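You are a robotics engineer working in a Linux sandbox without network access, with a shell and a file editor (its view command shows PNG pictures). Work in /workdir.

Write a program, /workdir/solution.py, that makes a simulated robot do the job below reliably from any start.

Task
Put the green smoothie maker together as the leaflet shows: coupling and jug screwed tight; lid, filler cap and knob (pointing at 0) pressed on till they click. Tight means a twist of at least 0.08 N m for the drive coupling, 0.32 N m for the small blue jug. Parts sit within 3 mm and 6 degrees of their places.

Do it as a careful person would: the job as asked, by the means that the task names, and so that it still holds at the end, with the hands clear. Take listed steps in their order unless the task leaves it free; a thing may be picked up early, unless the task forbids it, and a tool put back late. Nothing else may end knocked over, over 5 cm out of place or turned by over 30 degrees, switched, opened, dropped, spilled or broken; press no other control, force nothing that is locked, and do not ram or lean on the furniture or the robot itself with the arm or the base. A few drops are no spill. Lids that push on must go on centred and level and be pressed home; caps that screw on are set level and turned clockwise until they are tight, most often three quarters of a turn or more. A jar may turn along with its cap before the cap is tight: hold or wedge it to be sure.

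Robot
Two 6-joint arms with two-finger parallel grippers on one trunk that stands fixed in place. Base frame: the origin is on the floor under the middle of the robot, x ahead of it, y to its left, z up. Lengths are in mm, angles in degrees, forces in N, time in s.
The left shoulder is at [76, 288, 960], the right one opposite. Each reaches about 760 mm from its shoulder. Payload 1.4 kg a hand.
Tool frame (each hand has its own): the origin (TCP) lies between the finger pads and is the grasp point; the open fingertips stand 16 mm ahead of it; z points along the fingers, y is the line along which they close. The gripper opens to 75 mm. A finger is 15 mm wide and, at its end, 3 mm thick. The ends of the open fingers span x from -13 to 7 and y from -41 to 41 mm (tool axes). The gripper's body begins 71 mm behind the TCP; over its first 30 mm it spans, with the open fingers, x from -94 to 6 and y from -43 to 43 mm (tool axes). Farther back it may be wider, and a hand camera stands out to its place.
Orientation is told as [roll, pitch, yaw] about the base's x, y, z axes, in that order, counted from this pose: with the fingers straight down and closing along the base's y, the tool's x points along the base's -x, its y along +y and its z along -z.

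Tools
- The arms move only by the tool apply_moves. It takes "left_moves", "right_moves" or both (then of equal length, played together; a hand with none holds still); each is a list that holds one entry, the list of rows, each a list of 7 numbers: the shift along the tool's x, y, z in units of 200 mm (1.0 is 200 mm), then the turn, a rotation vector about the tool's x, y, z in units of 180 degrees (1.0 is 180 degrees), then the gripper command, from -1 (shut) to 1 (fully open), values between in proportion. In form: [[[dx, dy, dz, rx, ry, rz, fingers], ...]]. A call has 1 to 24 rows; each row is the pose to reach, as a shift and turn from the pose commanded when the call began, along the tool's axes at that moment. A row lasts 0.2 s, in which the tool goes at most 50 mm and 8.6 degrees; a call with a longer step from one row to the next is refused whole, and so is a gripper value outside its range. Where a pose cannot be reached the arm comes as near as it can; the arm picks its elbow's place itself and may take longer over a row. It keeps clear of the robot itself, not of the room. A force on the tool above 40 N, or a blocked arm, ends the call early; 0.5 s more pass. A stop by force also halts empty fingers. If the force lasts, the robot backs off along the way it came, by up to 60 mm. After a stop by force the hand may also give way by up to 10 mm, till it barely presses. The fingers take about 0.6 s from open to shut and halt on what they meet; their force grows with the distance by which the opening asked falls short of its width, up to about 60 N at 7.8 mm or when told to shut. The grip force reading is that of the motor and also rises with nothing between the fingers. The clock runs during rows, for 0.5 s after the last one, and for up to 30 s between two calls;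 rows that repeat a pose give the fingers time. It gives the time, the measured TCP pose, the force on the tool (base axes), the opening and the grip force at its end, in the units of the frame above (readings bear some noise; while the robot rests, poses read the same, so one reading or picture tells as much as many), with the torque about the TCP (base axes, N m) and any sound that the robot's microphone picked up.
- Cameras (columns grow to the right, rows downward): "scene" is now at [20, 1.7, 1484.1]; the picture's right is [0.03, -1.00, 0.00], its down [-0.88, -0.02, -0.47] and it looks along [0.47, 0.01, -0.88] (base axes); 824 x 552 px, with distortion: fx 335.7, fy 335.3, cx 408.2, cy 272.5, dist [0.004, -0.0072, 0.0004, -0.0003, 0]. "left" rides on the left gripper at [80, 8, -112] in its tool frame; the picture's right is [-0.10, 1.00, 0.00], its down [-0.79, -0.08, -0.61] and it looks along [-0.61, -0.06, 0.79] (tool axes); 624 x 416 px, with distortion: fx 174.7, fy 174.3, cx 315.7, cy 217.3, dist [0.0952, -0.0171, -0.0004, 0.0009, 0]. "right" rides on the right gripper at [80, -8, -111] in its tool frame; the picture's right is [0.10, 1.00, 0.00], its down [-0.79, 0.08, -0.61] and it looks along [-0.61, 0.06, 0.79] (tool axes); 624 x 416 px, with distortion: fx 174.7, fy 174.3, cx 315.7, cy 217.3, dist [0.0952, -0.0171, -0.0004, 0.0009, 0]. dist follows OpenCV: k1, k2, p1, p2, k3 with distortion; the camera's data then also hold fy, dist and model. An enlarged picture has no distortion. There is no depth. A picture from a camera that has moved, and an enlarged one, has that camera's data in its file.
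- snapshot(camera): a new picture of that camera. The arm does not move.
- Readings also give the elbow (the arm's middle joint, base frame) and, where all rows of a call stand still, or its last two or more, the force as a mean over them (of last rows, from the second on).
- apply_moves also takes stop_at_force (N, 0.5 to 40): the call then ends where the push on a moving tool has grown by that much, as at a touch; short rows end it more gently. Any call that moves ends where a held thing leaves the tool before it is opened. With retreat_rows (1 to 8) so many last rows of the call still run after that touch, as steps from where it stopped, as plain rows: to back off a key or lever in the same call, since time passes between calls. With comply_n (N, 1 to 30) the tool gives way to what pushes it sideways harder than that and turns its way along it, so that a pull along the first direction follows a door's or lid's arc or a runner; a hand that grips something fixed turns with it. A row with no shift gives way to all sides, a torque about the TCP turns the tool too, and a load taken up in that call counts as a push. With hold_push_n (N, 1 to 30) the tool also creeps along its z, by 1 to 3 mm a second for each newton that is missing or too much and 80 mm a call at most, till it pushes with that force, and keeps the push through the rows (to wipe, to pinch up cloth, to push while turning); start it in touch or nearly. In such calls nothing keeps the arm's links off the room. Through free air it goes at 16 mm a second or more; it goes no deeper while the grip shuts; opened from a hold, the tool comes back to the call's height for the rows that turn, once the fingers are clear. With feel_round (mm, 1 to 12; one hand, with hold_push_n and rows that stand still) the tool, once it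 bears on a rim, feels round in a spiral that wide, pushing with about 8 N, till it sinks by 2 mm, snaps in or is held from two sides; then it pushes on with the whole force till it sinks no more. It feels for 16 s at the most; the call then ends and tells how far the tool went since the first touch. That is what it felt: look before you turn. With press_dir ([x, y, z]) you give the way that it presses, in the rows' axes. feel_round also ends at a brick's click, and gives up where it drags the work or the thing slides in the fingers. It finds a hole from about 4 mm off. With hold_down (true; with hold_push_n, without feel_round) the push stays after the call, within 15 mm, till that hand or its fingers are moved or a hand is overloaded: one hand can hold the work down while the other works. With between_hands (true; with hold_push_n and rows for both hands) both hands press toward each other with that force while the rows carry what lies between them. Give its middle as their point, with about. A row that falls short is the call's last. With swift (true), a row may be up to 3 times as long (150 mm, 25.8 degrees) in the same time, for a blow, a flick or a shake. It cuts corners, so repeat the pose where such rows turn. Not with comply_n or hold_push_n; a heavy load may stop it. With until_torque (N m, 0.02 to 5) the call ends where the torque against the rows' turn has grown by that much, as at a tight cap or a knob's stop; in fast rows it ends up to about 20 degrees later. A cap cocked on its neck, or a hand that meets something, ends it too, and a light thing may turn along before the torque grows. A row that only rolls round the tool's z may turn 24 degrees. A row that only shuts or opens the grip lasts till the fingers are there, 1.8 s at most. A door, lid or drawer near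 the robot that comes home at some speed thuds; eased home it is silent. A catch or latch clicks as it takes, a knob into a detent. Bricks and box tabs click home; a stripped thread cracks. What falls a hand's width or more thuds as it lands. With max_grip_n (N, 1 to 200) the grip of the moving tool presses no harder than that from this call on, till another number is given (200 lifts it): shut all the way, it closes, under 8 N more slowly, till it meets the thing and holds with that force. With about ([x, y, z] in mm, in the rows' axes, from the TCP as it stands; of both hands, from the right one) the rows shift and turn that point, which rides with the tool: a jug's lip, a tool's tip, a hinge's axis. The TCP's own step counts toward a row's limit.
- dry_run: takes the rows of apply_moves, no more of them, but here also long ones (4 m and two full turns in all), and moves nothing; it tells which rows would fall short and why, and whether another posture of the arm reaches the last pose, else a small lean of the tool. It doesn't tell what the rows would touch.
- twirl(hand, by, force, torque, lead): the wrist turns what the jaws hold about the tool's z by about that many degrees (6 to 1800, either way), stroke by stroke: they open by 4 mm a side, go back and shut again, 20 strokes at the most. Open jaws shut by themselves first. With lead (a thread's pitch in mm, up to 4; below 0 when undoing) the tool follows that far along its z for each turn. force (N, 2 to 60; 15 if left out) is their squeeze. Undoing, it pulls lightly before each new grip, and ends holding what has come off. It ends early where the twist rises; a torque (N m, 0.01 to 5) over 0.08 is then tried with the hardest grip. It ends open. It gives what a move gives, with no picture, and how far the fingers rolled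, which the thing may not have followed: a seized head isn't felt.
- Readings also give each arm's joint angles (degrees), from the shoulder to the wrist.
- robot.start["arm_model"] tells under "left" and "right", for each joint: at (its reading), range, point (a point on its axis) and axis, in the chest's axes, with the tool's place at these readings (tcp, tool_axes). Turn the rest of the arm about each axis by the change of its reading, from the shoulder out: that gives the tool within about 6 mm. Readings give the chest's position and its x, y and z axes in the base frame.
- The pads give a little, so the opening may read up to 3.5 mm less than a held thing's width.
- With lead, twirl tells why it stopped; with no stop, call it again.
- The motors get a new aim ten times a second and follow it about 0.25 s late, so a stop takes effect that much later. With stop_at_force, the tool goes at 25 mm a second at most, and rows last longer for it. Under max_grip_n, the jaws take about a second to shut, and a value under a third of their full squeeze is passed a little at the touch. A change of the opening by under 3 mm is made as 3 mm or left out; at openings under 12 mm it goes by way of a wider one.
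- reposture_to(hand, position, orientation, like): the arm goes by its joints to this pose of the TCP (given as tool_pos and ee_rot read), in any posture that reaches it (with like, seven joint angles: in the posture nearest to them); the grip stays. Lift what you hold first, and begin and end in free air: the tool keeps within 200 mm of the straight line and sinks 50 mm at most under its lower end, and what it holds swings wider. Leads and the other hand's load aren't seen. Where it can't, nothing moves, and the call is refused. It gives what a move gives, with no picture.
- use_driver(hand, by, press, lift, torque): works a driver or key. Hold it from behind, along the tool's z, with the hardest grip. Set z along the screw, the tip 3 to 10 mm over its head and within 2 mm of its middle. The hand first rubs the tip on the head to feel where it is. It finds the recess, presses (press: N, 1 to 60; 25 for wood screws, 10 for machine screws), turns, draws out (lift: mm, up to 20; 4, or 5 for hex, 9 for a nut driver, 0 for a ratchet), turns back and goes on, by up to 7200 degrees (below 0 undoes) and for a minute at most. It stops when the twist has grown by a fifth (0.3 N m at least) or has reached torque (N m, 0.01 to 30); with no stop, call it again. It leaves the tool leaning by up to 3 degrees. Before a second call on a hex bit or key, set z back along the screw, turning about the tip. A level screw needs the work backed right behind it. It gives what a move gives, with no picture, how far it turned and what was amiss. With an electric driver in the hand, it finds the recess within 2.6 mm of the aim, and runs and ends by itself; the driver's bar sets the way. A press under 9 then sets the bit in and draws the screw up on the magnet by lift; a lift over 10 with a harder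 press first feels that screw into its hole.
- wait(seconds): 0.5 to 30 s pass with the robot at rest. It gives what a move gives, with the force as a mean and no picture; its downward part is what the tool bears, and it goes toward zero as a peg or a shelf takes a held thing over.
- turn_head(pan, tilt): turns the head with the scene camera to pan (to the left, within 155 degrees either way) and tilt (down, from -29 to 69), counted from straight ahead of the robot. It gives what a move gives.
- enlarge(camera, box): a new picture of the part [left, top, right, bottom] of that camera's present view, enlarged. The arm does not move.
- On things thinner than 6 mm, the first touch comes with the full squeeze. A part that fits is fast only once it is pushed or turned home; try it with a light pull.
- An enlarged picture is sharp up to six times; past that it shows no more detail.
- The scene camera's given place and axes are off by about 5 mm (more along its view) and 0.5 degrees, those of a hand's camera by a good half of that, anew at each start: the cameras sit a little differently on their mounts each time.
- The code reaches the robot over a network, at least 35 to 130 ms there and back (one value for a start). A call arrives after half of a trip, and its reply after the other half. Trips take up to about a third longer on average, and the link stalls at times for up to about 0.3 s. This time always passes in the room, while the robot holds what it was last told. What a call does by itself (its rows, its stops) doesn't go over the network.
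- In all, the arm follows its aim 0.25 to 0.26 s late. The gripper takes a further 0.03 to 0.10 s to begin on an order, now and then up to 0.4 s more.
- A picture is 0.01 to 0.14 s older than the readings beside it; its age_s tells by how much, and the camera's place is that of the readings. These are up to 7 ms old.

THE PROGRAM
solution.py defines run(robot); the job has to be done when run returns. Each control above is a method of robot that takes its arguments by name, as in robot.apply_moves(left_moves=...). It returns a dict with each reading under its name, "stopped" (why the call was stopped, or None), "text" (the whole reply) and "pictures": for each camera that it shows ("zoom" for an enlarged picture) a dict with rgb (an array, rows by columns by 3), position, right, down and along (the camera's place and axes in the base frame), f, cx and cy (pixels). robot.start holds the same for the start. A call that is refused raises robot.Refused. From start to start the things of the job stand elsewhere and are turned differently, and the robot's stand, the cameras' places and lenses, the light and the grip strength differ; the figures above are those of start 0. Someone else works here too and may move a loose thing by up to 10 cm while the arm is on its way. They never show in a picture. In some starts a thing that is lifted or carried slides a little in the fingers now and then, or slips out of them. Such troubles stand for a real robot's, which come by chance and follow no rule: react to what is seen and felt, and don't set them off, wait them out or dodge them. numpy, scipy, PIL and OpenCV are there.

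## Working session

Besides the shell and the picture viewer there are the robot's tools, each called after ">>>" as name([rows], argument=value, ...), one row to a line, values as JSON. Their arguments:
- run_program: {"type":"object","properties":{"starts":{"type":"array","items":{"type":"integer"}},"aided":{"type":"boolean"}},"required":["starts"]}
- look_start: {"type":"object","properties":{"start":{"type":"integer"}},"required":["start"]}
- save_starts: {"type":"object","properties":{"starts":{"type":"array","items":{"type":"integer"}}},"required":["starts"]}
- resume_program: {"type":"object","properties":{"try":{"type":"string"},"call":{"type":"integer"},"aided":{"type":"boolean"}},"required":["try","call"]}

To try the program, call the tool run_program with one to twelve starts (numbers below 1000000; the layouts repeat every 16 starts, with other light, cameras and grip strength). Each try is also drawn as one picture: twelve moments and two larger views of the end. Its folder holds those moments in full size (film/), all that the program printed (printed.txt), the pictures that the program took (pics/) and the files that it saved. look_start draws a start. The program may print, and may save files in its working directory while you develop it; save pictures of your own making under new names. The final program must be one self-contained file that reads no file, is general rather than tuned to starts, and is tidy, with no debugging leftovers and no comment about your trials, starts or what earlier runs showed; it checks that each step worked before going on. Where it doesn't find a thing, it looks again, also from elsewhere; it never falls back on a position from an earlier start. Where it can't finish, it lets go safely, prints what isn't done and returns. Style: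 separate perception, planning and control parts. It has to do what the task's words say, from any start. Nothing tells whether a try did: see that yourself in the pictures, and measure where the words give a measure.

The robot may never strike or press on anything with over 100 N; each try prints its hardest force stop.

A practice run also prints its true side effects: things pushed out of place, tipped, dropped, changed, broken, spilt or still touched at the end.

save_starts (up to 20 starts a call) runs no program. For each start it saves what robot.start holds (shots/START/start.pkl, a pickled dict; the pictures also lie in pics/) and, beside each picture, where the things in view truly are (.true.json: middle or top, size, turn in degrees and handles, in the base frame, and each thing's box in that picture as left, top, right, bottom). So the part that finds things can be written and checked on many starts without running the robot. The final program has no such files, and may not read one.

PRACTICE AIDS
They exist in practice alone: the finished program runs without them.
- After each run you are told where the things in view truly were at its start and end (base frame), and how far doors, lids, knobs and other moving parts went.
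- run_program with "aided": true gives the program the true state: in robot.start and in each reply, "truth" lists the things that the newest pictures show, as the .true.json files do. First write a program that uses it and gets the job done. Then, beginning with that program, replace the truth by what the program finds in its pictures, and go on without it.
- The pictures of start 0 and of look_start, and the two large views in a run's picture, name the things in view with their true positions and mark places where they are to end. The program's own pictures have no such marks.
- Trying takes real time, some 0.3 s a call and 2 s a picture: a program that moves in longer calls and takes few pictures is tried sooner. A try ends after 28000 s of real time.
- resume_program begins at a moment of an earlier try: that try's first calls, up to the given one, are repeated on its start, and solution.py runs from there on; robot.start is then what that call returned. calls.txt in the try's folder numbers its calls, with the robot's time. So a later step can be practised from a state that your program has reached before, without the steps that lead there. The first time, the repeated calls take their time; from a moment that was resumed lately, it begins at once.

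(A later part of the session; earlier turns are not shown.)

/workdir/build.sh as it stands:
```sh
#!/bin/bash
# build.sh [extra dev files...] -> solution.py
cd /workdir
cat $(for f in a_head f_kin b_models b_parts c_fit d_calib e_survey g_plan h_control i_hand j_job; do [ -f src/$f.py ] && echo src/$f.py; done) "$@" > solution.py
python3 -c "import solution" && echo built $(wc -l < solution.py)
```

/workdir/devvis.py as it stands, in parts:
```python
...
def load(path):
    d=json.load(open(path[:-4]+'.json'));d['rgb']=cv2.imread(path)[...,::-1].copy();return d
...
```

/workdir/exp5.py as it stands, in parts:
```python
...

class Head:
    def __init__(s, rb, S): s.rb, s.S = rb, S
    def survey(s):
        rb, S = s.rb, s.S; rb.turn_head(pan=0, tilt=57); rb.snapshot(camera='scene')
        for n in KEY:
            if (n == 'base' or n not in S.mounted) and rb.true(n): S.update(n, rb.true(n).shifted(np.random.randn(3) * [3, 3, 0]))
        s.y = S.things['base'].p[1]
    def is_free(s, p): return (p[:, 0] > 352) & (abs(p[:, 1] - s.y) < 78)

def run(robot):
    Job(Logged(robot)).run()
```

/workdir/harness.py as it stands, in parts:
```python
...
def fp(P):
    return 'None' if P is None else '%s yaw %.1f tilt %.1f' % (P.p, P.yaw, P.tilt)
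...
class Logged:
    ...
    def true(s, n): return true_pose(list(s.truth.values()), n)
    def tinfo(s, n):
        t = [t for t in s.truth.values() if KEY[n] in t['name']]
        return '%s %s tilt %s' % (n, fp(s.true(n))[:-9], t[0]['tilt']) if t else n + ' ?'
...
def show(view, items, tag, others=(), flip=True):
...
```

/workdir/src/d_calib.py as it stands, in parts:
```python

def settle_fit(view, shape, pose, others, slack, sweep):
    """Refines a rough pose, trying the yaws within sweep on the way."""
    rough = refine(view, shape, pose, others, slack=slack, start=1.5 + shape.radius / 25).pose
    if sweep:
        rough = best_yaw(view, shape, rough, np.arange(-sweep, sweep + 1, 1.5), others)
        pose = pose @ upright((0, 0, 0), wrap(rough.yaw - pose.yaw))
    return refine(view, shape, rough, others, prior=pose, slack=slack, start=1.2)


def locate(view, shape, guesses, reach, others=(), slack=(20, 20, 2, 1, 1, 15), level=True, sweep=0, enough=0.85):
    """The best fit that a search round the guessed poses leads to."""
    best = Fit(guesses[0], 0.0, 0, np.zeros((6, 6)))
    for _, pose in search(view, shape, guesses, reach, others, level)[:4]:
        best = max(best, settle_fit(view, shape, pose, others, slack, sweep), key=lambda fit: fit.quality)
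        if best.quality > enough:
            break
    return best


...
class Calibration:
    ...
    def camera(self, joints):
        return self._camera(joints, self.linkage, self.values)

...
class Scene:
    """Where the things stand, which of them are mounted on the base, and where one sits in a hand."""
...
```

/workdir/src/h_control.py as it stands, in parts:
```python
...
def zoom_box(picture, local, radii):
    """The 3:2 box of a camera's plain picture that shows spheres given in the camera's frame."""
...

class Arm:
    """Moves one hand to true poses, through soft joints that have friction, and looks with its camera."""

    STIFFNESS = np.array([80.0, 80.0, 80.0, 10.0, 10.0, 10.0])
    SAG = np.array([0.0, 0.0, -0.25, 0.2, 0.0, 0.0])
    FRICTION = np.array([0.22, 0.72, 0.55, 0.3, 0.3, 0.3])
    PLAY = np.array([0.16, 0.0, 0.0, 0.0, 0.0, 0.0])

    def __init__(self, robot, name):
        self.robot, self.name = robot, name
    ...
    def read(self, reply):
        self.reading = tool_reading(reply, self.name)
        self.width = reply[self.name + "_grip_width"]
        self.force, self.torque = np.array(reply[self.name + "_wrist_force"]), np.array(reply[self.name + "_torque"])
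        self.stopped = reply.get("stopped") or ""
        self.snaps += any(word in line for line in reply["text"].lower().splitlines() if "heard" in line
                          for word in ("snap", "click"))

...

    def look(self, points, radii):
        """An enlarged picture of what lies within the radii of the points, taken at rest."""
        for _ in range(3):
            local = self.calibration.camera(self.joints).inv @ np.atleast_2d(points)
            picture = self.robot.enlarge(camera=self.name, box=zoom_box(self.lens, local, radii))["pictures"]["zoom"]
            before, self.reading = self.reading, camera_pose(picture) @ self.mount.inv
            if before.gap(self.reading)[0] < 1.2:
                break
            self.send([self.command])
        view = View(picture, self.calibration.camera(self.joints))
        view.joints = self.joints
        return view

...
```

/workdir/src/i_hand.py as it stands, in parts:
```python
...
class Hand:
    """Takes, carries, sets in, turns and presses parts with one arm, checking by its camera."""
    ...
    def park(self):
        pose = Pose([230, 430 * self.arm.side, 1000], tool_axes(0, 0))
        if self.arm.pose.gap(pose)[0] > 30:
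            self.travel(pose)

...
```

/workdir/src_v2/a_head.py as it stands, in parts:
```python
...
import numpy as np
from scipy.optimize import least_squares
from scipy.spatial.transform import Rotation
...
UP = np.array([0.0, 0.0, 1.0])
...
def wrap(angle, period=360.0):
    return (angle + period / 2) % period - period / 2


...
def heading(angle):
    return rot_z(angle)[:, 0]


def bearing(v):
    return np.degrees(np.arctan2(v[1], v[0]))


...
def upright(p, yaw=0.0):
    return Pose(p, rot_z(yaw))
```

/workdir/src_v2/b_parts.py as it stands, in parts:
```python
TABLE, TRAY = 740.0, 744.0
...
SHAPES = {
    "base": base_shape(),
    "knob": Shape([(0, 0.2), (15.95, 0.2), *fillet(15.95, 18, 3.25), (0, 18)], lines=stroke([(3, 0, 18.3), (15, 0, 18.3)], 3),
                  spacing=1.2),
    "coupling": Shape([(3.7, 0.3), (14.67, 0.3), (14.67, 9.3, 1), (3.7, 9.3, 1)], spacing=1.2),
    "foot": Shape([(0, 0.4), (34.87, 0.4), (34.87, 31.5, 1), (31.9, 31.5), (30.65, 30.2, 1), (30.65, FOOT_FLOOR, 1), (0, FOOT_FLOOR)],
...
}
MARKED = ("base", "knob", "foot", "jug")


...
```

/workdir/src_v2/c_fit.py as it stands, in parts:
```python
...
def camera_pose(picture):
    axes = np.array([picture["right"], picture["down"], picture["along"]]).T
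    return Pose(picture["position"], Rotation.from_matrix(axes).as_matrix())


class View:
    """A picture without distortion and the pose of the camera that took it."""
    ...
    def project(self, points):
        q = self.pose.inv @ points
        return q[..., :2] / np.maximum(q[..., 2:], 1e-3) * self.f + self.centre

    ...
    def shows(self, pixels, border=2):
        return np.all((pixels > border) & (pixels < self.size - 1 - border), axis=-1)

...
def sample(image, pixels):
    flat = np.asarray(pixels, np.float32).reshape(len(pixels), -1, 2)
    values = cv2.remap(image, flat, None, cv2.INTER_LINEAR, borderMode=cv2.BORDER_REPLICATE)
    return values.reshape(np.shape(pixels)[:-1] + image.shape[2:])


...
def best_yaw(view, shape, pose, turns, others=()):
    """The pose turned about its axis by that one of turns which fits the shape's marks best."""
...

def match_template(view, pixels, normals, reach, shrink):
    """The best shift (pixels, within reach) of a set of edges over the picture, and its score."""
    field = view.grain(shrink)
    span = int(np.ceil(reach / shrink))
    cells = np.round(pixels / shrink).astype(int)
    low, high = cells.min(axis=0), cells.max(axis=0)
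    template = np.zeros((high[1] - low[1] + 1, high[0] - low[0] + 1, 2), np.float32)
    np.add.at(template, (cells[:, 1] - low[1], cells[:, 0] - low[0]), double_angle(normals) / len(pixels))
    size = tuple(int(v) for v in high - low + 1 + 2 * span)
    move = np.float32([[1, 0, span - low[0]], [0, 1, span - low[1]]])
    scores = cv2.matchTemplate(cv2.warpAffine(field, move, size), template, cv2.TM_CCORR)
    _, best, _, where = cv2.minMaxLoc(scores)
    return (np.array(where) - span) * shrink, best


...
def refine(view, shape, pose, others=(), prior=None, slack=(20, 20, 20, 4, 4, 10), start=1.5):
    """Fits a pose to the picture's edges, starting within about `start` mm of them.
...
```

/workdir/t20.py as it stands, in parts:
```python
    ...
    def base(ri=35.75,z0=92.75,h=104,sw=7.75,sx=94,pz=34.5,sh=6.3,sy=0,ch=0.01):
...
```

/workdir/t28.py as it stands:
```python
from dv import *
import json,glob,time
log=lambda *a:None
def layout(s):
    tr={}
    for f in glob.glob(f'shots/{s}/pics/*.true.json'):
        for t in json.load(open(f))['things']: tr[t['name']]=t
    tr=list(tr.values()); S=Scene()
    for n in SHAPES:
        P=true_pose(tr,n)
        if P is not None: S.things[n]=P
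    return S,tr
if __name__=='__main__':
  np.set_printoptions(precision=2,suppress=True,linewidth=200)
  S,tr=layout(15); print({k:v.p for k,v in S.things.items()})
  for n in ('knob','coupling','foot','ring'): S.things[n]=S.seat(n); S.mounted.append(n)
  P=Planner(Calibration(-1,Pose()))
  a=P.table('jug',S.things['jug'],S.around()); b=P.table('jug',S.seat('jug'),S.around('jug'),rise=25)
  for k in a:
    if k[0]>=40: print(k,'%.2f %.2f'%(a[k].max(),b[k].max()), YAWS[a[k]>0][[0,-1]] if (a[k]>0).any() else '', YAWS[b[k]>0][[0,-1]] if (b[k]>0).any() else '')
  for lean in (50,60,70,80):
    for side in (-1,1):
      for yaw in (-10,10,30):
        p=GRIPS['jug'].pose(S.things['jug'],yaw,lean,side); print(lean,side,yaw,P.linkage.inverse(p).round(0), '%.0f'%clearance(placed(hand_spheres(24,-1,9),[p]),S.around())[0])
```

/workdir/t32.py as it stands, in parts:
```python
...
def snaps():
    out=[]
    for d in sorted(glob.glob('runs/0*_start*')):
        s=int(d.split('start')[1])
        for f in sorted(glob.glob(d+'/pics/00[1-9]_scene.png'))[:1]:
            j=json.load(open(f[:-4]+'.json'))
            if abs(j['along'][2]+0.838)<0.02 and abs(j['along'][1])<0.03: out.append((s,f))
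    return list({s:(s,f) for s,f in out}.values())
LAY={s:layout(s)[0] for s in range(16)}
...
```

View /tmp/m.png

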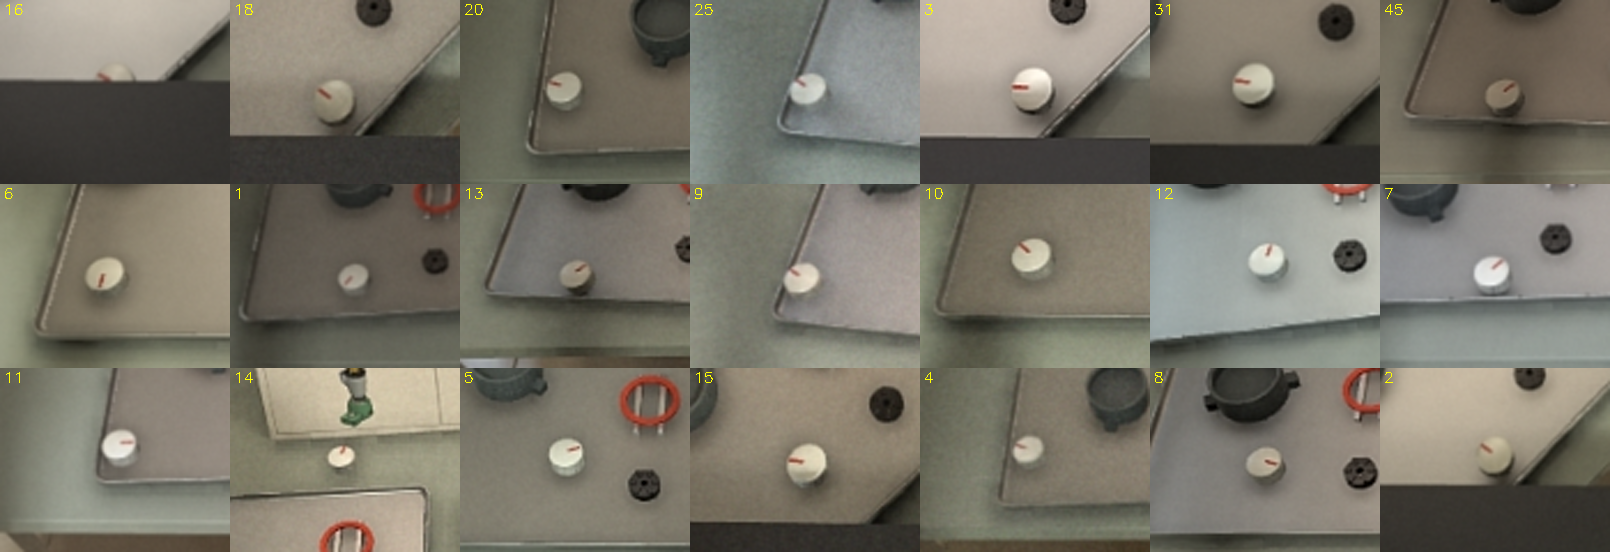

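```bash
cd /workdir && cp -r src src_v3 && cat > src/e_survey.py <<'EOF'


# =============================================================================
# Perception: finding the things on the table
# =============================================================================

# How a thing stands out from what is round it (brightness, red against green, yellow against blue), where on it
# that shows, at which radii round that point, and at which radius its surroundings lie. The knob is known by its pointer.
LOOKS = {
    "base": ((0.0, -0.22, 0.0), (0, 0, 30), (20, 45), 105),
    "jug": ((-0.05, -0.12, -0.19), (0, 0, 85), (15, 38), 98),
    "lid": ((-0.9, 0.0, 0.0), (0, 0, 15), (25, 48), 80),
    "cap": ((0.15, 0.11, 0.66), (0, 0, 20), (6, 15), 40),
    "ring": ((-0.2, 0.45, 0.22), (0, 0, 8), (26,), 46),
    "foot": ((-0.45, -0.05, -0.05), (0, 0, 22), (14, 28), 58),
    "coupling": ((-0.72, 0.0, 0.0), (0, 0, 7), (6, 10), 26),
    "knob": ((-0.12, 0.12, 0.06), (9, 0, 18), (1.2,), 7),
}
WORKTOP = np.stack(np.meshgrid(np.arange(120, 900, 3.0), np.arange(-620, 620, 3.0), TRAY, indexing="ij"), axis=-1)[:, :, 0]


def circle(radius, count=12):
    return np.array([radius * heading(a) for a in np.arange(count) * 360 / count])


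def tones_round(view, points, radii):
    """The picture's tones on level circles round the points."""
    return np.array([sample(view.tone, view.project(points + offset)) for radius in radii for offset in circle(radius)])


def likeness(view, name, points):
    """How much the colours at and round the points are those of a thing; about 1 at best."""
    colour, _, radii, outside = LOOKS[name]
    weights = np.array([1.0, 3.0, 2.5])
    contrast = (tones_round(view, points, radii).mean(axis=0) - np.median(tones_round(view, points, [outside]), axis=0)) * weights
    colour = colour * weights
    along = contrast @ colour / (colour @ colour)
    across = np.linalg.norm(contrast - along[..., None] * colour, axis=-1) / np.linalg.norm(colour)
    return (np.minimum(along, 1 + 0.1 * np.tanh(along - 1)) - across / np.maximum(along, 1)) * view.shows(view.project(points))


def likely_places(view, name):
    """The places on the worktop that look most like a thing, best first."""
    score = likeness(view, name, WORKTOP + LOOKS[name][1][2] * UP).astype(np.float32)
    span = 2 * int(SHAPES[name].radius / 3) + 1
    peaks = (score == cv2.dilate(score, np.ones((span, span)))) & (score > 0.3)
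    return WORKTOP[peaks][np.argsort(-score[peaks])]


def verify(view, name, shape, place):
    """The best fit of a thing that stands near a place, and its merit by edges and colour."""
    level = {"base": TABLE, "ring": TRAY + 6}.get(name, TRAY)
    yaws = {"base": range(0, 360, 15), "jug": range(0, 360, 30)}.get(name, [0])
    fit = locate(view, shape, [upright([*place[:2], level], yaw) for yaw in yaws], 12 + shape.radius,
                 slack=(20, 20, 4, 1, 1, 15), sweep=SWEEPS.get(name, 0))
    return fit.quality - 0.6 * max(0.0, 0.75 - likeness(view, name, fit.pose @ [LOOKS[name][1]])[0]), fit.pose


def find(eye, view, name, shape, known):
    """A thing's pose, or None, from enlargements of the likely places in an eye's view that no known thing takes up."""
    def taken(point):
        return any(np.linalg.norm((point - pose.p)[:2]) < SHAPES[other].radius + 8 for other, pose in known.items())

    best = (0.66, None)
    for place in [place for place in likely_places(view, name) if not taken(place)][:8]:
        span = {"base": 150, "jug": 115}.get(name, 1.5 * shape.radius + 15)
        close = eye.look(place + shape.height / 2 * UP, max(span, 0.8 * shape.height))
        merit, pose = verify(close, name, shape, place)
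        show(close, [(shape, pose)], 'find%s %.2f' % (name, merit), flip=False)  # dev
        log('find', name, place[:2], fp(pose), 'merit %.2f' % merit, 'true', eye.robot.tinfo(name))  # dev
        if merit > best[0] and not taken(pose.p):
            best = (merit, pose)
        if best[0] > 0.85:
            break
    return best[1]


def bare_table(view, base):
    """Tells of points on the table whether the view shows it bare there, by its colour beside the base."""
    def redness(points):
        return tones_round(view, points, [4]).mean(axis=0)[..., 1]

    beside = redness(base @ np.array([(x, y, 0) for x in range(60, 130, 10) for y in (-62, 62)] + list(circle(82, 24))))
    table = np.median(beside[beside > np.percentile(beside, 75) - 0.09])
    return lambda points: redness(points) < table + 0.035
EOF
python3 - <<'EOF'
import re
def sub(f,a,b,n=1):
    s=open(f).read(); assert s.count(a)>=1,(f,a); open(f,'w').write(s.replace(a,b) if n==0 else s.replace(a,b,n))
open('/workdir/ed.py','w').write('''def sub(f,a,b,n=1):
    f=f if '/' in f else '/workdir/src/'+f+'.py'
    s=open(f).read(); assert s.count(a)>=1,(f,a); assert n==0 or s.count(a)==1,('ambiguous',f,a); open(f,'w').write(s.replace(a,b))
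def cut(f,a,b,new):
    "replace from the line starting with a up to (not including) b"
    f='/workdir/src/'+f+'.py'; s=open(f).read(); i=s.index(a); j=s.index(b,i+len(a)) if b else len(s); open(f,'w').write(s[:i]+new+s[j:])
''')
from ed import *
sub('b_parts' if 'MARKED = ' in open('src/b_parts.py').read() else 'b_models','MARKED = ("base", "knob", "foot", "jug")','MARKED = ("base", "knob", "foot", "jug")\nSWEEPS = {"base": 15, "knob": 180, "foot": 90, "jug": 21}')
sub('c_fit','''def match_template(''','''def pointer_yaw(view, pose):
    """The knob's pose, turned to where its top is reddest."""
    turns = np.arange(0, 360, 2)
    spokes = circle(1.0, len(turns))[:, None] * np.arange(5.0, 15)[:, None] + SHAPES["knob"].height * UP
    redness = gaussian_filter1d(sample(view.tone, view.project(pose @ spokes))[..., 1].mean(axis=1), 3, mode="wrap")
    return pose @ upright((0, 0, 0), turns[redness.argmax()] * (redness.max() > np.median(redness) + 0.08))


def match_template(''')
cut('c_fit','\n\ndef settle_fit','def locate','''
def settle_fit(view, shape, pose, others, slack, sweep):
    """Refines a rough pose, trying the yaws within sweep on the way."""
    rough = refine(view, shape, pose, others, slack=slack, start=1.5 + shape.radius / 25).pose
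    if sweep:
        turns = np.arange(-sweep, sweep + 1, 1.5 if sweep < 20 else 3)
        rough = pointer_yaw(view, rough) if shape is SHAPES["knob"] else best_yaw(view, shape, rough, turns, others)
        pose = pose @ upright((0, 0, 0), wrap(rough.yaw - pose.yaw))
    return refine(view, shape, rough, others, prior=pose, slack=slack, start=1.2)


''')
sub('e_survey','''def circle(radius, count=12):
    return np.array([radius * heading(a) for a in np.arange(count) * 360 / count])


''','')
sub('a_head','def bearing(v):','''def circle(radius, count=12):
    return np.array([radius * heading(a) for a in np.arange(count) * 360 / count])


def bearing(v):''')
sub('a_head','from scipy.optimize','from scipy.ndimage import gaussian_filter1d\nfrom scipy.optimize')
sub('h_control','''class Arm:
''','''class Head:
    """Looks at the table with the scene camera."""

    def __init__(self, robot):
        self.robot, self.lens = robot, None

    def glance(self):
        self.robot.turn_head(pan=0, tilt=57)
        self.lens = self.robot.snapshot(camera="scene")["pictures"]["scene"]
        return View(self.lens)

    def look(self, points, radii):
        box = zoom_box(self.lens, camera_pose(self.lens).inv @ np.atleast_2d(points), radii)
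        return View(self.robot.enlarge(camera="scene", box=box)["pictures"]["zoom"])


class Arm:
''')
sub('h_control','''    def look(self, points, radii):
        """An enlarged''','''    def glance(self):
        return View(self.robot.snapshot(camera=self.name)["pictures"][self.name], self.calibration.camera(self.joints))

    def look(self, points, radii):
        """An enlarged''')
EOF
cat > t33.py <<'EOF'
from t32 import *
for s,f in snaps():
    v=View(load(f)); S=LAY[s%16]; out=[]; t=time.time(); known={}
    for n in LOOKS:
        if n not in S.things: continue
        c=[p for p in likely_places(v,n) if not any(np.linalg.norm((p - q.p)[:2]) < SHAPES[o].radius + 8 for o,q in known.items())]
        d=[np.linalg.norm((p-S.things[n].p)[:2]) for p in c]
        k=[i for i,x in enumerate(d) if x<SHAPES[n].radius+15]
        out.append('%s %s/%d'%(n[:4],'%d(%.0f,%.2f)'%(k[0],d[k[0]],likeness(v,n,np.array(c)+LOOKS[n][1][2]*UP)[k[0]]) if k else '-',len(c)))
        known[n]=S.things[n]
    print(s,'%.1f'%(time.time()-t),' '.join(out))
EOF
python3 t33.py
```

```text
16 1.8 base -/2 jug 0(17,0.85)/2 lid 0(4,1.01)/10 cap 0(4,0.95)/1 ring 0(8,0.87)/1 foot 0(6,0.92)/25 coup 1(0,0.91)/50 knob 0(11,0.93)/10
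18 1.8 base 0(48,0.75)/3 jug 0(19,0.82)/3 lid 0(10,0.95)/11 cap 0(19,1.00)/1 ring 0(12,0.99)/1 foot 0(18,1.00)/35 coup 1(12,1.00)/49 knob 0(16,0.96)/15
20 1.7 base 0(35,0.92)/1 jug 0(27,0.89)/2 lid 0(17,0.98)/7 cap 0(9,0.98)/1 ring 0(9,0.91)/1 foot 1(32,0.95)/19 coup 2(11,0.96)/31 knob 0(18,0.61)/5
25 1.9 base 0(29,0.91)/1 jug 0(18,0.97)/2 lid 1(10,0.87)/11 cap 0(11,0.82)/1 ring 0(5,0.98)/1 foot 1(8,0.95)/21 coup 2(13,0.93)/34 knob 1(4,0.61)/3
3 1.8 base 0(34,0.70)/3 jug 0(10,0.91)/2 lid 0(9,0.99)/10 cap 0(3,0.92)/2 ring 0(2,0.96)/1 foot 0(10,0.98)/27 coup 1(8,1.01)/60 knob 1(10,0.98)/14
31 1.7 base 0(44,0.92)/1 jug 0(13,0.88)/2 lid 0(14,0.99)/9 ring 0(9,0.97)/1 foot 0(16,1.00)/29 coup 1(12,1.00)/52 knob 0(15,0.98)/14
45 2.3 base 0(61,0.95)/2 jug 0(11,0.87)/4 lid 1(7,0.97)/10 cap 0(10,0.97)/1 ring 0(10,0.98)/1 foot 1(26,0.96)/24 coup 0(8,0.98)/37 knob 1(19,0.64)/7
6 2.8 base 0(41,0.89)/1 jug 0(20,0.77)/2 lid 1(9,0.95)/12 cap 0(9,0.90)/2 ring 0(5,0.96)/1 foot 1(33,0.89)/30 coup 0(11,1.00)/37 knob 1(16,0.88)/8
1 1.9 base 0(42,0.92)/1 jug 0(15,0.79)/1 lid 0(3,1.00)/10 cap 0(11,0.90)/1 ring 0(11,0.91)/1 foot 0(11,0.99)/18 coup 5(16,0.86)/28 knob 2(15,0.37)/3
13 2.3 base 0(32,0.96)/2 jug 0(11,0.78)/2 lid 0(7,1.00)/10 cap 0(6,0.93)/1 ring 0(1,0.92)/1 foot 5(19,0.75)/19 coup 4(9,0.86)/37 knob 0(10,0.45)/5
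9 2.4 base 0(40,0.96)/2 jug 0(21,0.93)/2 lid 0(14,0.92)/12 cap 0(11,0.84)/1 ring 0(9,0.96)/1 foot 2(8,0.94)/17 coup 0(13,1.00)/40 knob 2(7,0.59)/5
10 1.7 base 0(27,0.96)/1 jug 0(13,0.81)/3 lid 1(16,0.90)/14 cap 0(9,0.96)/2 ring 0(18,1.00)/1 foot 1(17,0.93)/33 coup 2(18,0.99)/55 knob 0(23,0.91)/8
12 2.4 base -/1 jug 0(3,0.73)/3 lid 5(12,0.70)/10 cap 0(8,0.93)/1 ring 0(12,0.95)/1 foot 7(30,0.67)/24 coup 6(6,0.94)/54 knob 1(20,0.72)/7
7 2.1 base 0(34,0.94)/1 jug 0(7,0.88)/1 lid 3(4,0.82)/10 cap 0(2,0.94)/1 ring 0(5,0.97)/1 foot 3(13,0.88)/20 coup 3(8,0.94)/37 knob 0(8,0.53)/1
11 2.4 base 0(33,0.93)/1 jug 0(6,0.86)/2 lid 3(14,0.82)/9 cap 0(17,1.00)/1 ring 0(17,0.98)/1 foot 4(29,0.89)/23 coup 1(8,0.95)/41 knob 0(17,0.45)/1
14 1.9 base 0(50,0.92)/1 jug 0(10,0.77)/1 lid 0(2,1.00)/9 cap 0(4,0.97)/2 ring 0(4,0.90)/1 foot 1(18,0.93)/24 coup 1(7,1.01)/41 knob 2(2,0.47)/9
5 2.4 base 0(64,0.95)/1 jug 0(41,0.83)/2 lid 0(4,0.98)/14 cap 0(20,1.00)/1 ring 0(9,0.99)/1 foot 2(14,0.87)/16 coup 4(8,0.91)/38 knob 0(4,0.68)/2
15 2.1 base 0(61,0.94)/2 jug 0(24,0.88)/3 lid 0(19,0.98)/10 ring 0(6,0.98)/1 foot 0(2,0.99)/29 coup 1(6,0.99)/52 knob 0(4,0.99)/15
4 1.6 base 0(45,0.94)/1 jug 0(3,0.93)/2 lid 0(11,1.00)/9 cap 0(9,0.96)/1 ring 0(13,0.83)/1 foot 0(26,0.98)/19 coup 4(4,0.77)/32 knob -/1
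8 2.3 base 0(42,0.95)/1 jug 0(14,0.84)/4 lid 0(9,1.00)/10 cap 0(4,0.98)/1 ring 0(5,0.97)/1 foot 5(49,0.75)/18 coup 4(13,0.91)/41 knob 1(16,0.90)/2
2 2.3 base 1(45,0.63)/3 jug 0(12,0.88)/2 lid 0(9,0.96)/9 cap 0(9,0.97)/1 ring 0(9,0.87)/1 foot 0(10,0.89)/27 coup 1(1,0.99)/51 knob 0(13,0.87)/11Traceback (most recent call last):
  File "<stdin>", line 22, in <module>
  File "/workdir/ed.py", line 6, in cut
    f='/workdir/src/'+f+'.py'; s=open(f).read(); i=s.index(a); j=s.index(b,i+len(a)) if b else len(s); open(f,'w').write(s[:i]+new+s[j:])
                                                   ~~~~~~~^^^
ValueError: substring not found
```

```bash
cd /workdir && python3 - <<'EOF'
from ed import *
cut('d_calib','def settle_fit','def locate','''def settle_fit(view, shape, pose, others, slack, sweep):
    """Refines a rough pose, trying the yaws within sweep on the way."""
    rough = refine(view, shape, pose, others, slack=slack, start=1.5 + shape.radius / 25).pose
    if sweep:
        turns = np.arange(-sweep, sweep + 1, 1.5 if sweep < 20 else 3)
        rough = pointer_yaw(view, rough) if shape is SHAPES["knob"] else best_yaw(view, shape, rough, turns, others)
        pose = pose @ upright((0, 0, 0), wrap(rough.yaw - pose.yaw))
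    return refine(view, shape, rough, others, prior=pose, slack=slack, start=1.2)


''')
sub('e_survey','''def circle(radius, count=12):
    return np.array([radius * heading(a) for a in np.arange(count) * 360 / count])


''','')
sub('a_head','def bearing(v):','''def circle(radius, count=12):
    return np.array([radius * heading(a) for a in np.arange(count) * 360 / count])


def bearing(v):''')
sub('a_head','from scipy.optimize','from scipy.ndimage import gaussian_filter1d\nfrom scipy.optimize')
sub('h_control','''class Arm:
''','''class Head:
    """Looks at the table with the scene camera."""

    def __init__(self, robot):
        self.robot, self.lens = robot, None

    def glance(self):
        self.robot.turn_head(pan=0, tilt=57)
        self.lens = self.robot.snapshot(camera="scene")["pictures"]["scene"]
        return View(self.lens)

    def look(self, points, radii):
        box = zoom_box(self.lens, camera_pose(self.lens).inv @ np.atleast_2d(points), radii)
        return View(self.robot.enlarge(camera="scene", box=box)["pictures"]["zoom"])


class Arm:
''')
sub('h_control','''    def look(self, points, radii):
        """An enlarged''','''    def glance(self):
        return View(self.robot.snapshot(camera=self.name)["pictures"][self.name], self.calibration.camera(self.joints))

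    def look(self, points, radii):
        """An enlarged''')
EOF
cat > t34.py <<'EOF'
from t32 import *
ims=[]
for s,f in snaps():
    if s not in (12,13,8,4): continue
    v=View(load(f)); S=LAY[s%16]; im=v.rgb[...,::-1].copy(); known={}
    for n,col in zip(LOOKS,[(0,255,0),(255,0,0),(0,0,255),(0,255,255),(0,0,128),(255,0,255),(255,255,0),(255,255,255)]):
        c=[p for p in likely_places(v,n) if not any(np.linalg.norm((p - q.p)[:2]) < SHAPES[o].radius + 8 for o,q in known.items())]
        known[n]=S.things[n]
        if n in ('foot','coupling','lid','knob'):
          for i,p in enumerate(c[:8]):
            u=v.project(p+LOOKS[n][1][2]*UP).astype(int); cv2.circle(im,tuple(u),2,col,-1); cv2.putText(im,n[0]+str(i),tuple(u+3),0,.4,col)
    ims.append(im)
cv2.imwrite('/tmp/m.png',np.vstack([np.hstack(ims[i:i+2]) for i in range(0,len(ims),2)]))
EOF
python3 t34.py
```

```text
(no output)
```

View /tmp/m.png

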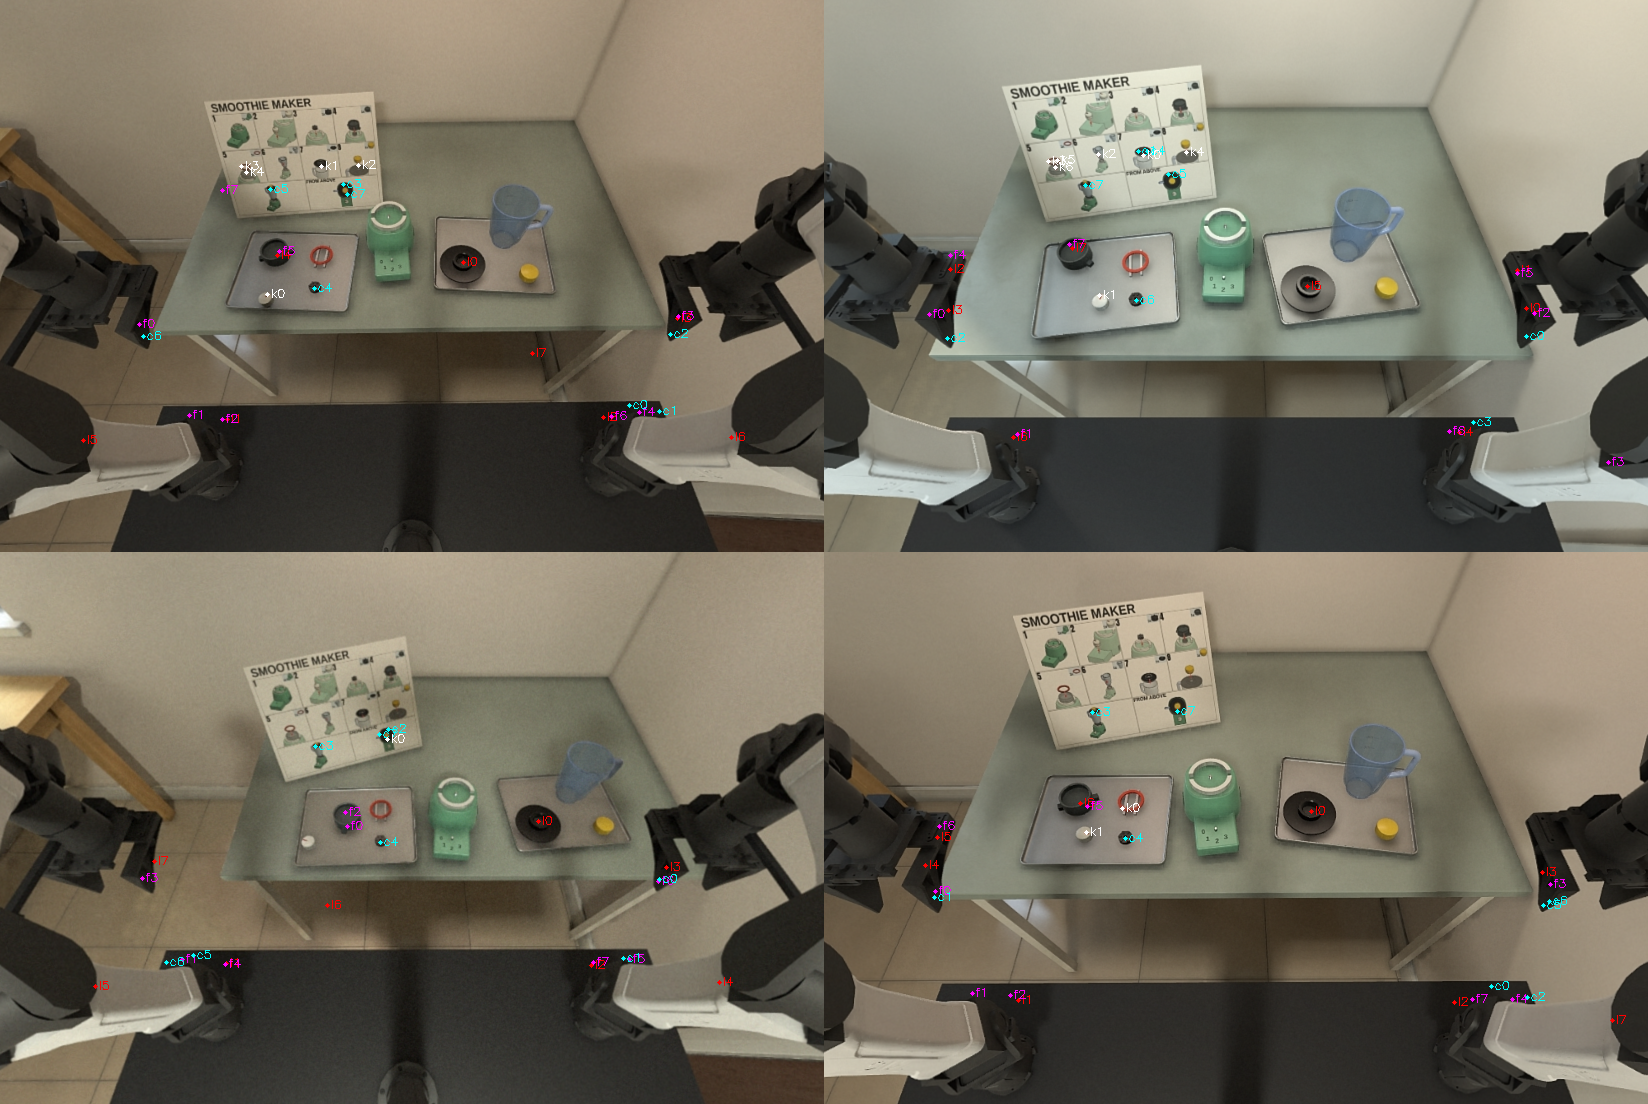

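```bash
cd /workdir && python3 - <<'EOF'
from ed import *
cut('e_survey','def likeness','def likely_places','''def likeness(view, name, points):
    """How much the colours at the points, against those nearly all round them, are a thing's; about 1 at best."""
    colour, _, radii, outside = LOOKS[name]
    weights = np.array([1.0, 3.0, 2.5], np.float32)
    contrasts = (tones_round(view, points, radii).mean(axis=0) - tones_round(view, points, [outside])) * weights
    colour = colour * weights / np.sum((colour * weights) ** 2)
    along = np.sort(contrasts @ colour, axis=0)[2]
    across = np.linalg.norm(np.cross(np.median(contrasts, axis=0), colour), axis=-1)
    return (np.minimum(along, 1 + 0.1 * np.tanh(along - 1)) - across / np.maximum(along, 1)) * view.shows(view.project(points))


''')
sub('e_survey','np.arange(120, 900, 3.0), np.arange(-620, 620, 3.0)','np.arange(140, 880, 3.0), np.arange(-570, 570, 3.0)')
sub('e_survey','(score > 0.3)','(score > 0.15)')
sub('h_control','''        return View(self.lens)

''','''        return self.look(WORKTOP[::10, ::10].reshape(-1, 3), 25)

''')
EOF
python3 t33.py
cat > exp7.py <<'EOF'

def run(robot):
    rb = Logged(robot); S = Scene(); hands = [Hand(rb, n, S) for n in ('left', 'right')]
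    for h in hands: h.park()
    head = Head(rb); t = time.time(); view = head.glance(); known = {}; out = []
    for n in LOOKS:
        k = rb.n; P = find(head, view, n, SHAPES[n], known); T = rb.true(n)
        if P is not None: known[n] = P
        out.append('%s(%d) ' % (n[:4], rb.n - k) + ('None' if P is None else '?' if T is None else '%.0f' % np.linalg.norm((P.p - T.p)[:2]) + ('/%.0f' % wrap(P.yaw - T.yaw, 180 if n == 'foot' else 360) if n in MARKED else '')))
    print(' '.join(out), '%.0fs' % (time.time() - t))
    if 'base' in known:
        free = bare_table(view, known['base'])(WORKTOP - 4 * UP); im = view.rgb[..., ::-1].copy()
        for u in view.project(WORKTOP[::3, ::3][free[::3, ::3]] - 4 * UP).astype(int): cv2.circle(im, tuple(u), 1, (255, 0, 255), -1)
        cv2.imwrite('free.jpg', im)
EOF
./build.sh harness.py exp7.py
```

```text
16 2.3 base 1(36,0.46)/4 jug 0(3,0.76)/2 lid 0(4,0.93)/6 cap 0(4,0.95)/2 ring 0(8,0.87)/2 foot 0(9,0.89)/13 coup 1(1,0.86)/35 knob 0(12,0.65)/10
18 2.2 base 0(16,0.64)/3 jug 0(22,0.70)/2 lid 0(22,0.94)/6 cap 0(17,0.99)/3 ring 0(11,0.99)/1 foot 0(15,0.89)/19 coup 0(14,1.00)/36 knob 0(16,0.95)/13
20 1.8 base 0(25,0.91)/2 jug 0(30,0.84)/1 lid 0(16,0.96)/6 cap 0(10,0.97)/1 ring 0(11,0.91)/3 foot 1(30,0.90)/11 coup 0(9,0.95)/18 knob 0(14,0.39)/3
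25 2.2 base 0(33,0.87)/1 jug 0(25,0.71)/1 lid 0(11,0.73)/6 cap 0(9,0.81)/1 ring 0(4,0.98)/4 foot 1(11,0.84)/13 coup 0(13,0.92)/18 knob 0(3,0.39)/4
3 2.3 base 0(18,0.55)/4 jug 0(10,0.76)/1 lid 0(7,0.93)/8 cap 0(5,0.89)/3 ring 0(3,0.96)/2 foot 0(4,0.83)/18 coup 0(6,1.00)/35 knob 1(9,0.88)/11
31 1.6 base 0(67,0.88)/2 jug 0(32,0.67)/2 lid 0(6,0.97)/9 ring 0(12,0.97)/3 foot 0(16,0.74)/16 coup 0(8,1.00)/30 knob 0(18,0.83)/10
45 1.6 base -/1 jug 0(22,0.63)/1 lid 0(10,0.79)/7 cap 0(14,0.96)/1 ring 0(11,0.98)/2 foot 0(25,0.96)/17 coup 0(9,0.97)/15 knob 0(20,0.52)/7
6 1.7 base 0(75,0.77)/2 jug 0(64,0.69)/2 lid 0(10,0.88)/8 cap 0(11,0.89)/2 ring 0(5,0.95)/3 foot 1(27,0.82)/17 coup 0(11,1.00)/28 knob 0(13,0.66)/7
1 2.3 base -/2 jug 0(67,0.61)/2 lid 0(8,0.96)/6 cap 0(11,0.88)/1 ring 0(12,0.92)/2 foot 0(32,0.83)/10 coup 0(13,0.85)/18 knob 0(16,0.22)/3
13 2.3 base 0(61,0.94)/1 jug 0(24,0.63)/2 lid 0(5,0.83)/7 cap 0(9,0.92)/1 ring 0(1,0.94)/3 foot 1(13,0.68)/16 coup 1(8,0.84)/23 knob 0(11,0.39)/3
9 1.9 base 0(39,0.92)/1 jug 0(32,0.73)/1 lid 0(15,0.72)/7 cap 0(13,0.83)/1 ring 0(10,0.95)/3 foot 2(20,0.79)/14 coup 0(14,1.00)/24 knob 2(7,0.39)/6
10 1.7 base 0(13,0.94)/2 jug 0(63,0.59)/2 lid 0(14,0.74)/11 cap 0(9,0.96)/2 ring 0(20,1.00)/1 foot 1(6,0.66)/16 coup 0(20,0.99)/20 knob 0(24,0.64)/8
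12 1.9 base -/1 jug -/1 lid 0(12,0.48)/8 cap 0(10,0.93)/1 ring 0(14,0.95)/1 foot 0(26,0.61)/16 coup 0(4,0.94)/34 knob 0(19,0.60)/4
7 2.1 base 0(25,0.92)/2 jug 0(48,0.67)/2 lid 0(4,0.66)/8 cap 0(3,0.92)/1 ring 0(5,0.97)/3 foot 1(4,0.78)/12 coup 0(6,0.93)/17 knob 0(10,0.38)/1
11 2.2 base 0(60,0.91)/3 jug 0(10,0.67)/1 lid 0(14,0.78)/10 cap 0(13,0.99)/1 ring 0(16,0.98)/2 foot 1(28,0.82)/13 coup 0(11,0.95)/12 knob 0(17,0.28)/3
14 1.8 base 0(20,0.88)/1 jug 0(64,0.71)/2 lid 0(4,0.77)/7 cap 0(4,0.96)/2 ring 0(6,0.90)/3 foot 1(18,0.91)/14 coup 0(9,1.01)/28 knob 2(4,0.28)/9
5 1.7 base 0(65,0.94)/3 jug 0(33,0.75)/2 lid 0(7,0.96)/9 cap 0(15,0.99)/1 ring 0(10,0.98)/3 foot 3(12,0.61)/9 coup 0(8,0.89)/14 knob 0(3,0.43)/3
15 1.6 base 0(56,0.91)/2 jug 0(40,0.71)/3 lid 0(19,0.96)/7 ring 0(7,0.97)/3 foot 0(3,0.80)/18 coup 1(12,0.99)/33 knob 0(6,0.94)/14
4 2.2 base 0(15,0.92)/3 jug 0(23,0.79)/1 lid 0(11,0.98)/7 cap 0(11,0.95)/1 ring 0(12,0.82)/2 foot 0(21,0.95)/12 coup 1(6,0.76)/15 knob -/2
8 2.3 base 0(74,0.90)/1 jug 0(68,0.70)/2 lid 0(6,0.97)/5 cap 0(3,0.96)/1 ring 0(6,0.96)/2 foot 2(25,0.66)/12 coup 0(14,0.90)/27 knob 1(18,0.64)/3
2 1.8 base 1(20,0.60)/3 jug 0(7,0.84)/3 lid 0(10,0.87)/7 cap 0(7,0.96)/3 ring 0(9,0.87)/3 foot 0(9,0.75)/15 coup 1(2,0.98)/31 knob 0(12,0.72)/11
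built 1911
```

```bash
cd /workdir && python3 - <<'EOF'
from ed import *
sub('e_survey','''    score = likeness(view, name, WORKTOP + LOOKS[name][1][2] * UP).astype(np.float32)
''','''    _, middle, radii, outside = LOOKS[name]
    score = np.maximum(likeness(view, name, WORKTOP + middle[2] * UP), 0).astype(np.float32)
    score = cv2.GaussianBlur(score, (0, 0), (outside - radii[-1]) / 12)
''')
sub('e_survey','(score > 0.15)','(score > 0.1)')
sub('e_survey','12 + shape.radius,','20 + shape.radius,')
EOF
python3 t33.py | cut -c1-170; ./build.sh harness.py exp7.py
```

```text
16 1.6 base -/1 jug 1(31,0.60)/2 lid 0(6,0.93)/4 cap 0(4,0.95)/2 ring 0(7,0.87)/2 foot 0(5,0.81)/11 coup 1(2,0.85)/25 knob 0(12,0.65)/10
18 1.6 base 0(14,0.61)/1 jug 0(57,0.59)/2 lid 0(19,0.91)/6 cap 0(17,0.99)/3 ring 0(11,0.99)/3 foot 0(16,0.80)/13 coup 0(11,0.99)/17 knob 0(16,0.95)/13
20 2.2 base 1(9,0.71)/2 jug 0(69,0.56)/2 lid 0(10,0.95)/5 cap 0(10,0.96)/1 ring 0(10,0.90)/2 foot 1(14,0.83)/9 coup 0(9,0.95)/10 knob 0(14,0.39)/4
25 2.4 base 0(21,0.82)/2 jug 1(34,0.66)/2 lid 0(10,0.59)/5 cap 0(9,0.81)/1 ring 0(6,0.97)/2 foot 1(14,0.80)/8 coup 0(9,0.90)/8 knob 0(3,0.39)/6
3 2.5 base 0(17,0.40)/2 jug 0(69,0.62)/2 lid 0(9,0.80)/5 cap 0(8,0.89)/3 ring 0(3,0.96)/3 foot 0(2,0.70)/12 coup 0(3,1.00)/25 knob 0(9,0.88)/14
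31 1.3 base 0(71,0.71)/1 jug 1(58,0.48)/2 lid 0(7,0.96)/5 ring 0(11,0.96)/4 foot 1(11,0.68)/13 coup 0(8,0.99)/22 knob 0(18,0.83)/11
45 1.5 base -/1 jug 0(61,0.53)/2 lid 0(8,0.77)/8 cap 0(12,0.96)/1 ring 0(13,0.97)/1 foot 0(26,0.96)/11 coup 0(15,0.94)/11 knob 0(20,0.52)/9
6 1.9 base 0(7,0.73)/2 jug 0(46,0.60)/1 lid 0(11,0.79)/9 cap 0(11,0.89)/2 ring 0(8,0.94)/2 foot 1(18,0.76)/12 coup 0(11,1.00)/22 knob 0(13,0.66)/10
1 2.2 base -/1 jug 0(53,0.58)/2 lid 0(10,0.96)/5 cap 0(11,0.88)/1 ring 0(12,0.92)/1 foot 0(21,0.80)/9 coup 0(13,0.85)/14 knob 0(14,0.21)/5
13 1.7 base 1(4,0.80)/2 jug 0(64,0.55)/2 lid 0(4,0.77)/4 cap 0(4,0.91)/1 ring 0(1,0.94)/2 foot 1(16,0.64)/11 coup 0(8,0.84)/18 knob 0(11,0.39)/4
9 1.4 base 0(29,0.84)/2 jug 0(55,0.69)/2 lid 0(18,0.60)/6 cap 0(13,0.83)/1 ring 0(10,0.95)/2 foot 1(18,0.75)/10 coup 0(11,1.00)/16 knob 2(7,0.39)/8
10 1.4 base 0(17,0.69)/2 jug 1(39,0.47)/2 lid 0(11,0.68)/7 cap 0(12,0.94)/1 ring 0(20,1.00)/1 foot 1(16,0.59)/12 coup 0(13,0.95)/17 knob 0(24,0.64)/10
12 1.4 base 0(16,0.71)/2 jug 0(68,0.48)/1 lid 1(9,0.32)/4 cap 0(10,0.93)/1 ring 0(11,0.94)/1 foot 0(10,0.59)/12 coup 0(7,0.93)/24 knob 0(19,0.60)/4
7 1.3 base 1(5,0.73)/2 jug 0(65,0.62)/2 lid 0(1,0.53)/6 cap 0(0,0.91)/1 ring 0(1,0.95)/2 foot 1(8,0.76)/9 coup 0(3,0.93)/11 knob 0(10,0.38)/1
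11 1.4 base 0(72,0.56)/1 jug 1(39,0.57)/2 lid 0(10,0.70)/7 cap 0(11,0.98)/1 ring 0(16,0.98)/1 foot 1(14,0.63)/9 coup 0(11,0.95)/11 knob 0(17,0.28)/3
14 1.3 base 0(5,0.76)/2 jug 0(64,0.58)/2 lid 0(3,0.73)/4 cap 0(4,0.96)/1 ring 0(5,0.88)/1 foot 1(12,0.85)/12 coup 0(9,1.01)/19 knob 1(4,0.28)/9
5 1.3 base -/1 jug 0(60,0.46)/2 lid 0(11,0.95)/9 cap 0(12,0.98)/1 ring 0(8,0.98)/1 foot 2(5,0.46)/8 coup 0(8,0.89)/7 knob 0(6,0.42)/4
15 1.2 base -/1 jug 0(61,0.53)/2 lid 0(21,0.87)/4 ring 0(7,0.97)/3 foot 0(4,0.79)/12 coup 0(8,0.98)/26 knob 0(6,0.94)/15
4 1.3 base 0(75,0.85)/1 jug 1(40,0.58)/2 lid 0(7,0.95)/8 cap 0(8,0.94)/1 ring 0(12,0.82)/1 foot 0(5,0.90)/7 coup 0(6,0.76)/10 knob -/6
8 1.3 base 0(6,0.77)/2 jug 0(53,0.64)/2 lid 0(9,0.89)/4 cap 0(3,0.96)/1 ring 0(9,0.95)/2 foot 2(22,0.64)/7 coup 0(13,0.90)/20 knob 1(18,0.64)/3
2 1.3 base 0(18,0.55)/1 jug 1(23,0.67)/2 lid 0(4,0.75)/5 cap 0(7,0.96)/3 ring 0(9,0.87)/2 foot 0(4,0.66)/11 coup 0(3,0.97)/19 knob 0(12,0.72)/13
built 1913
```

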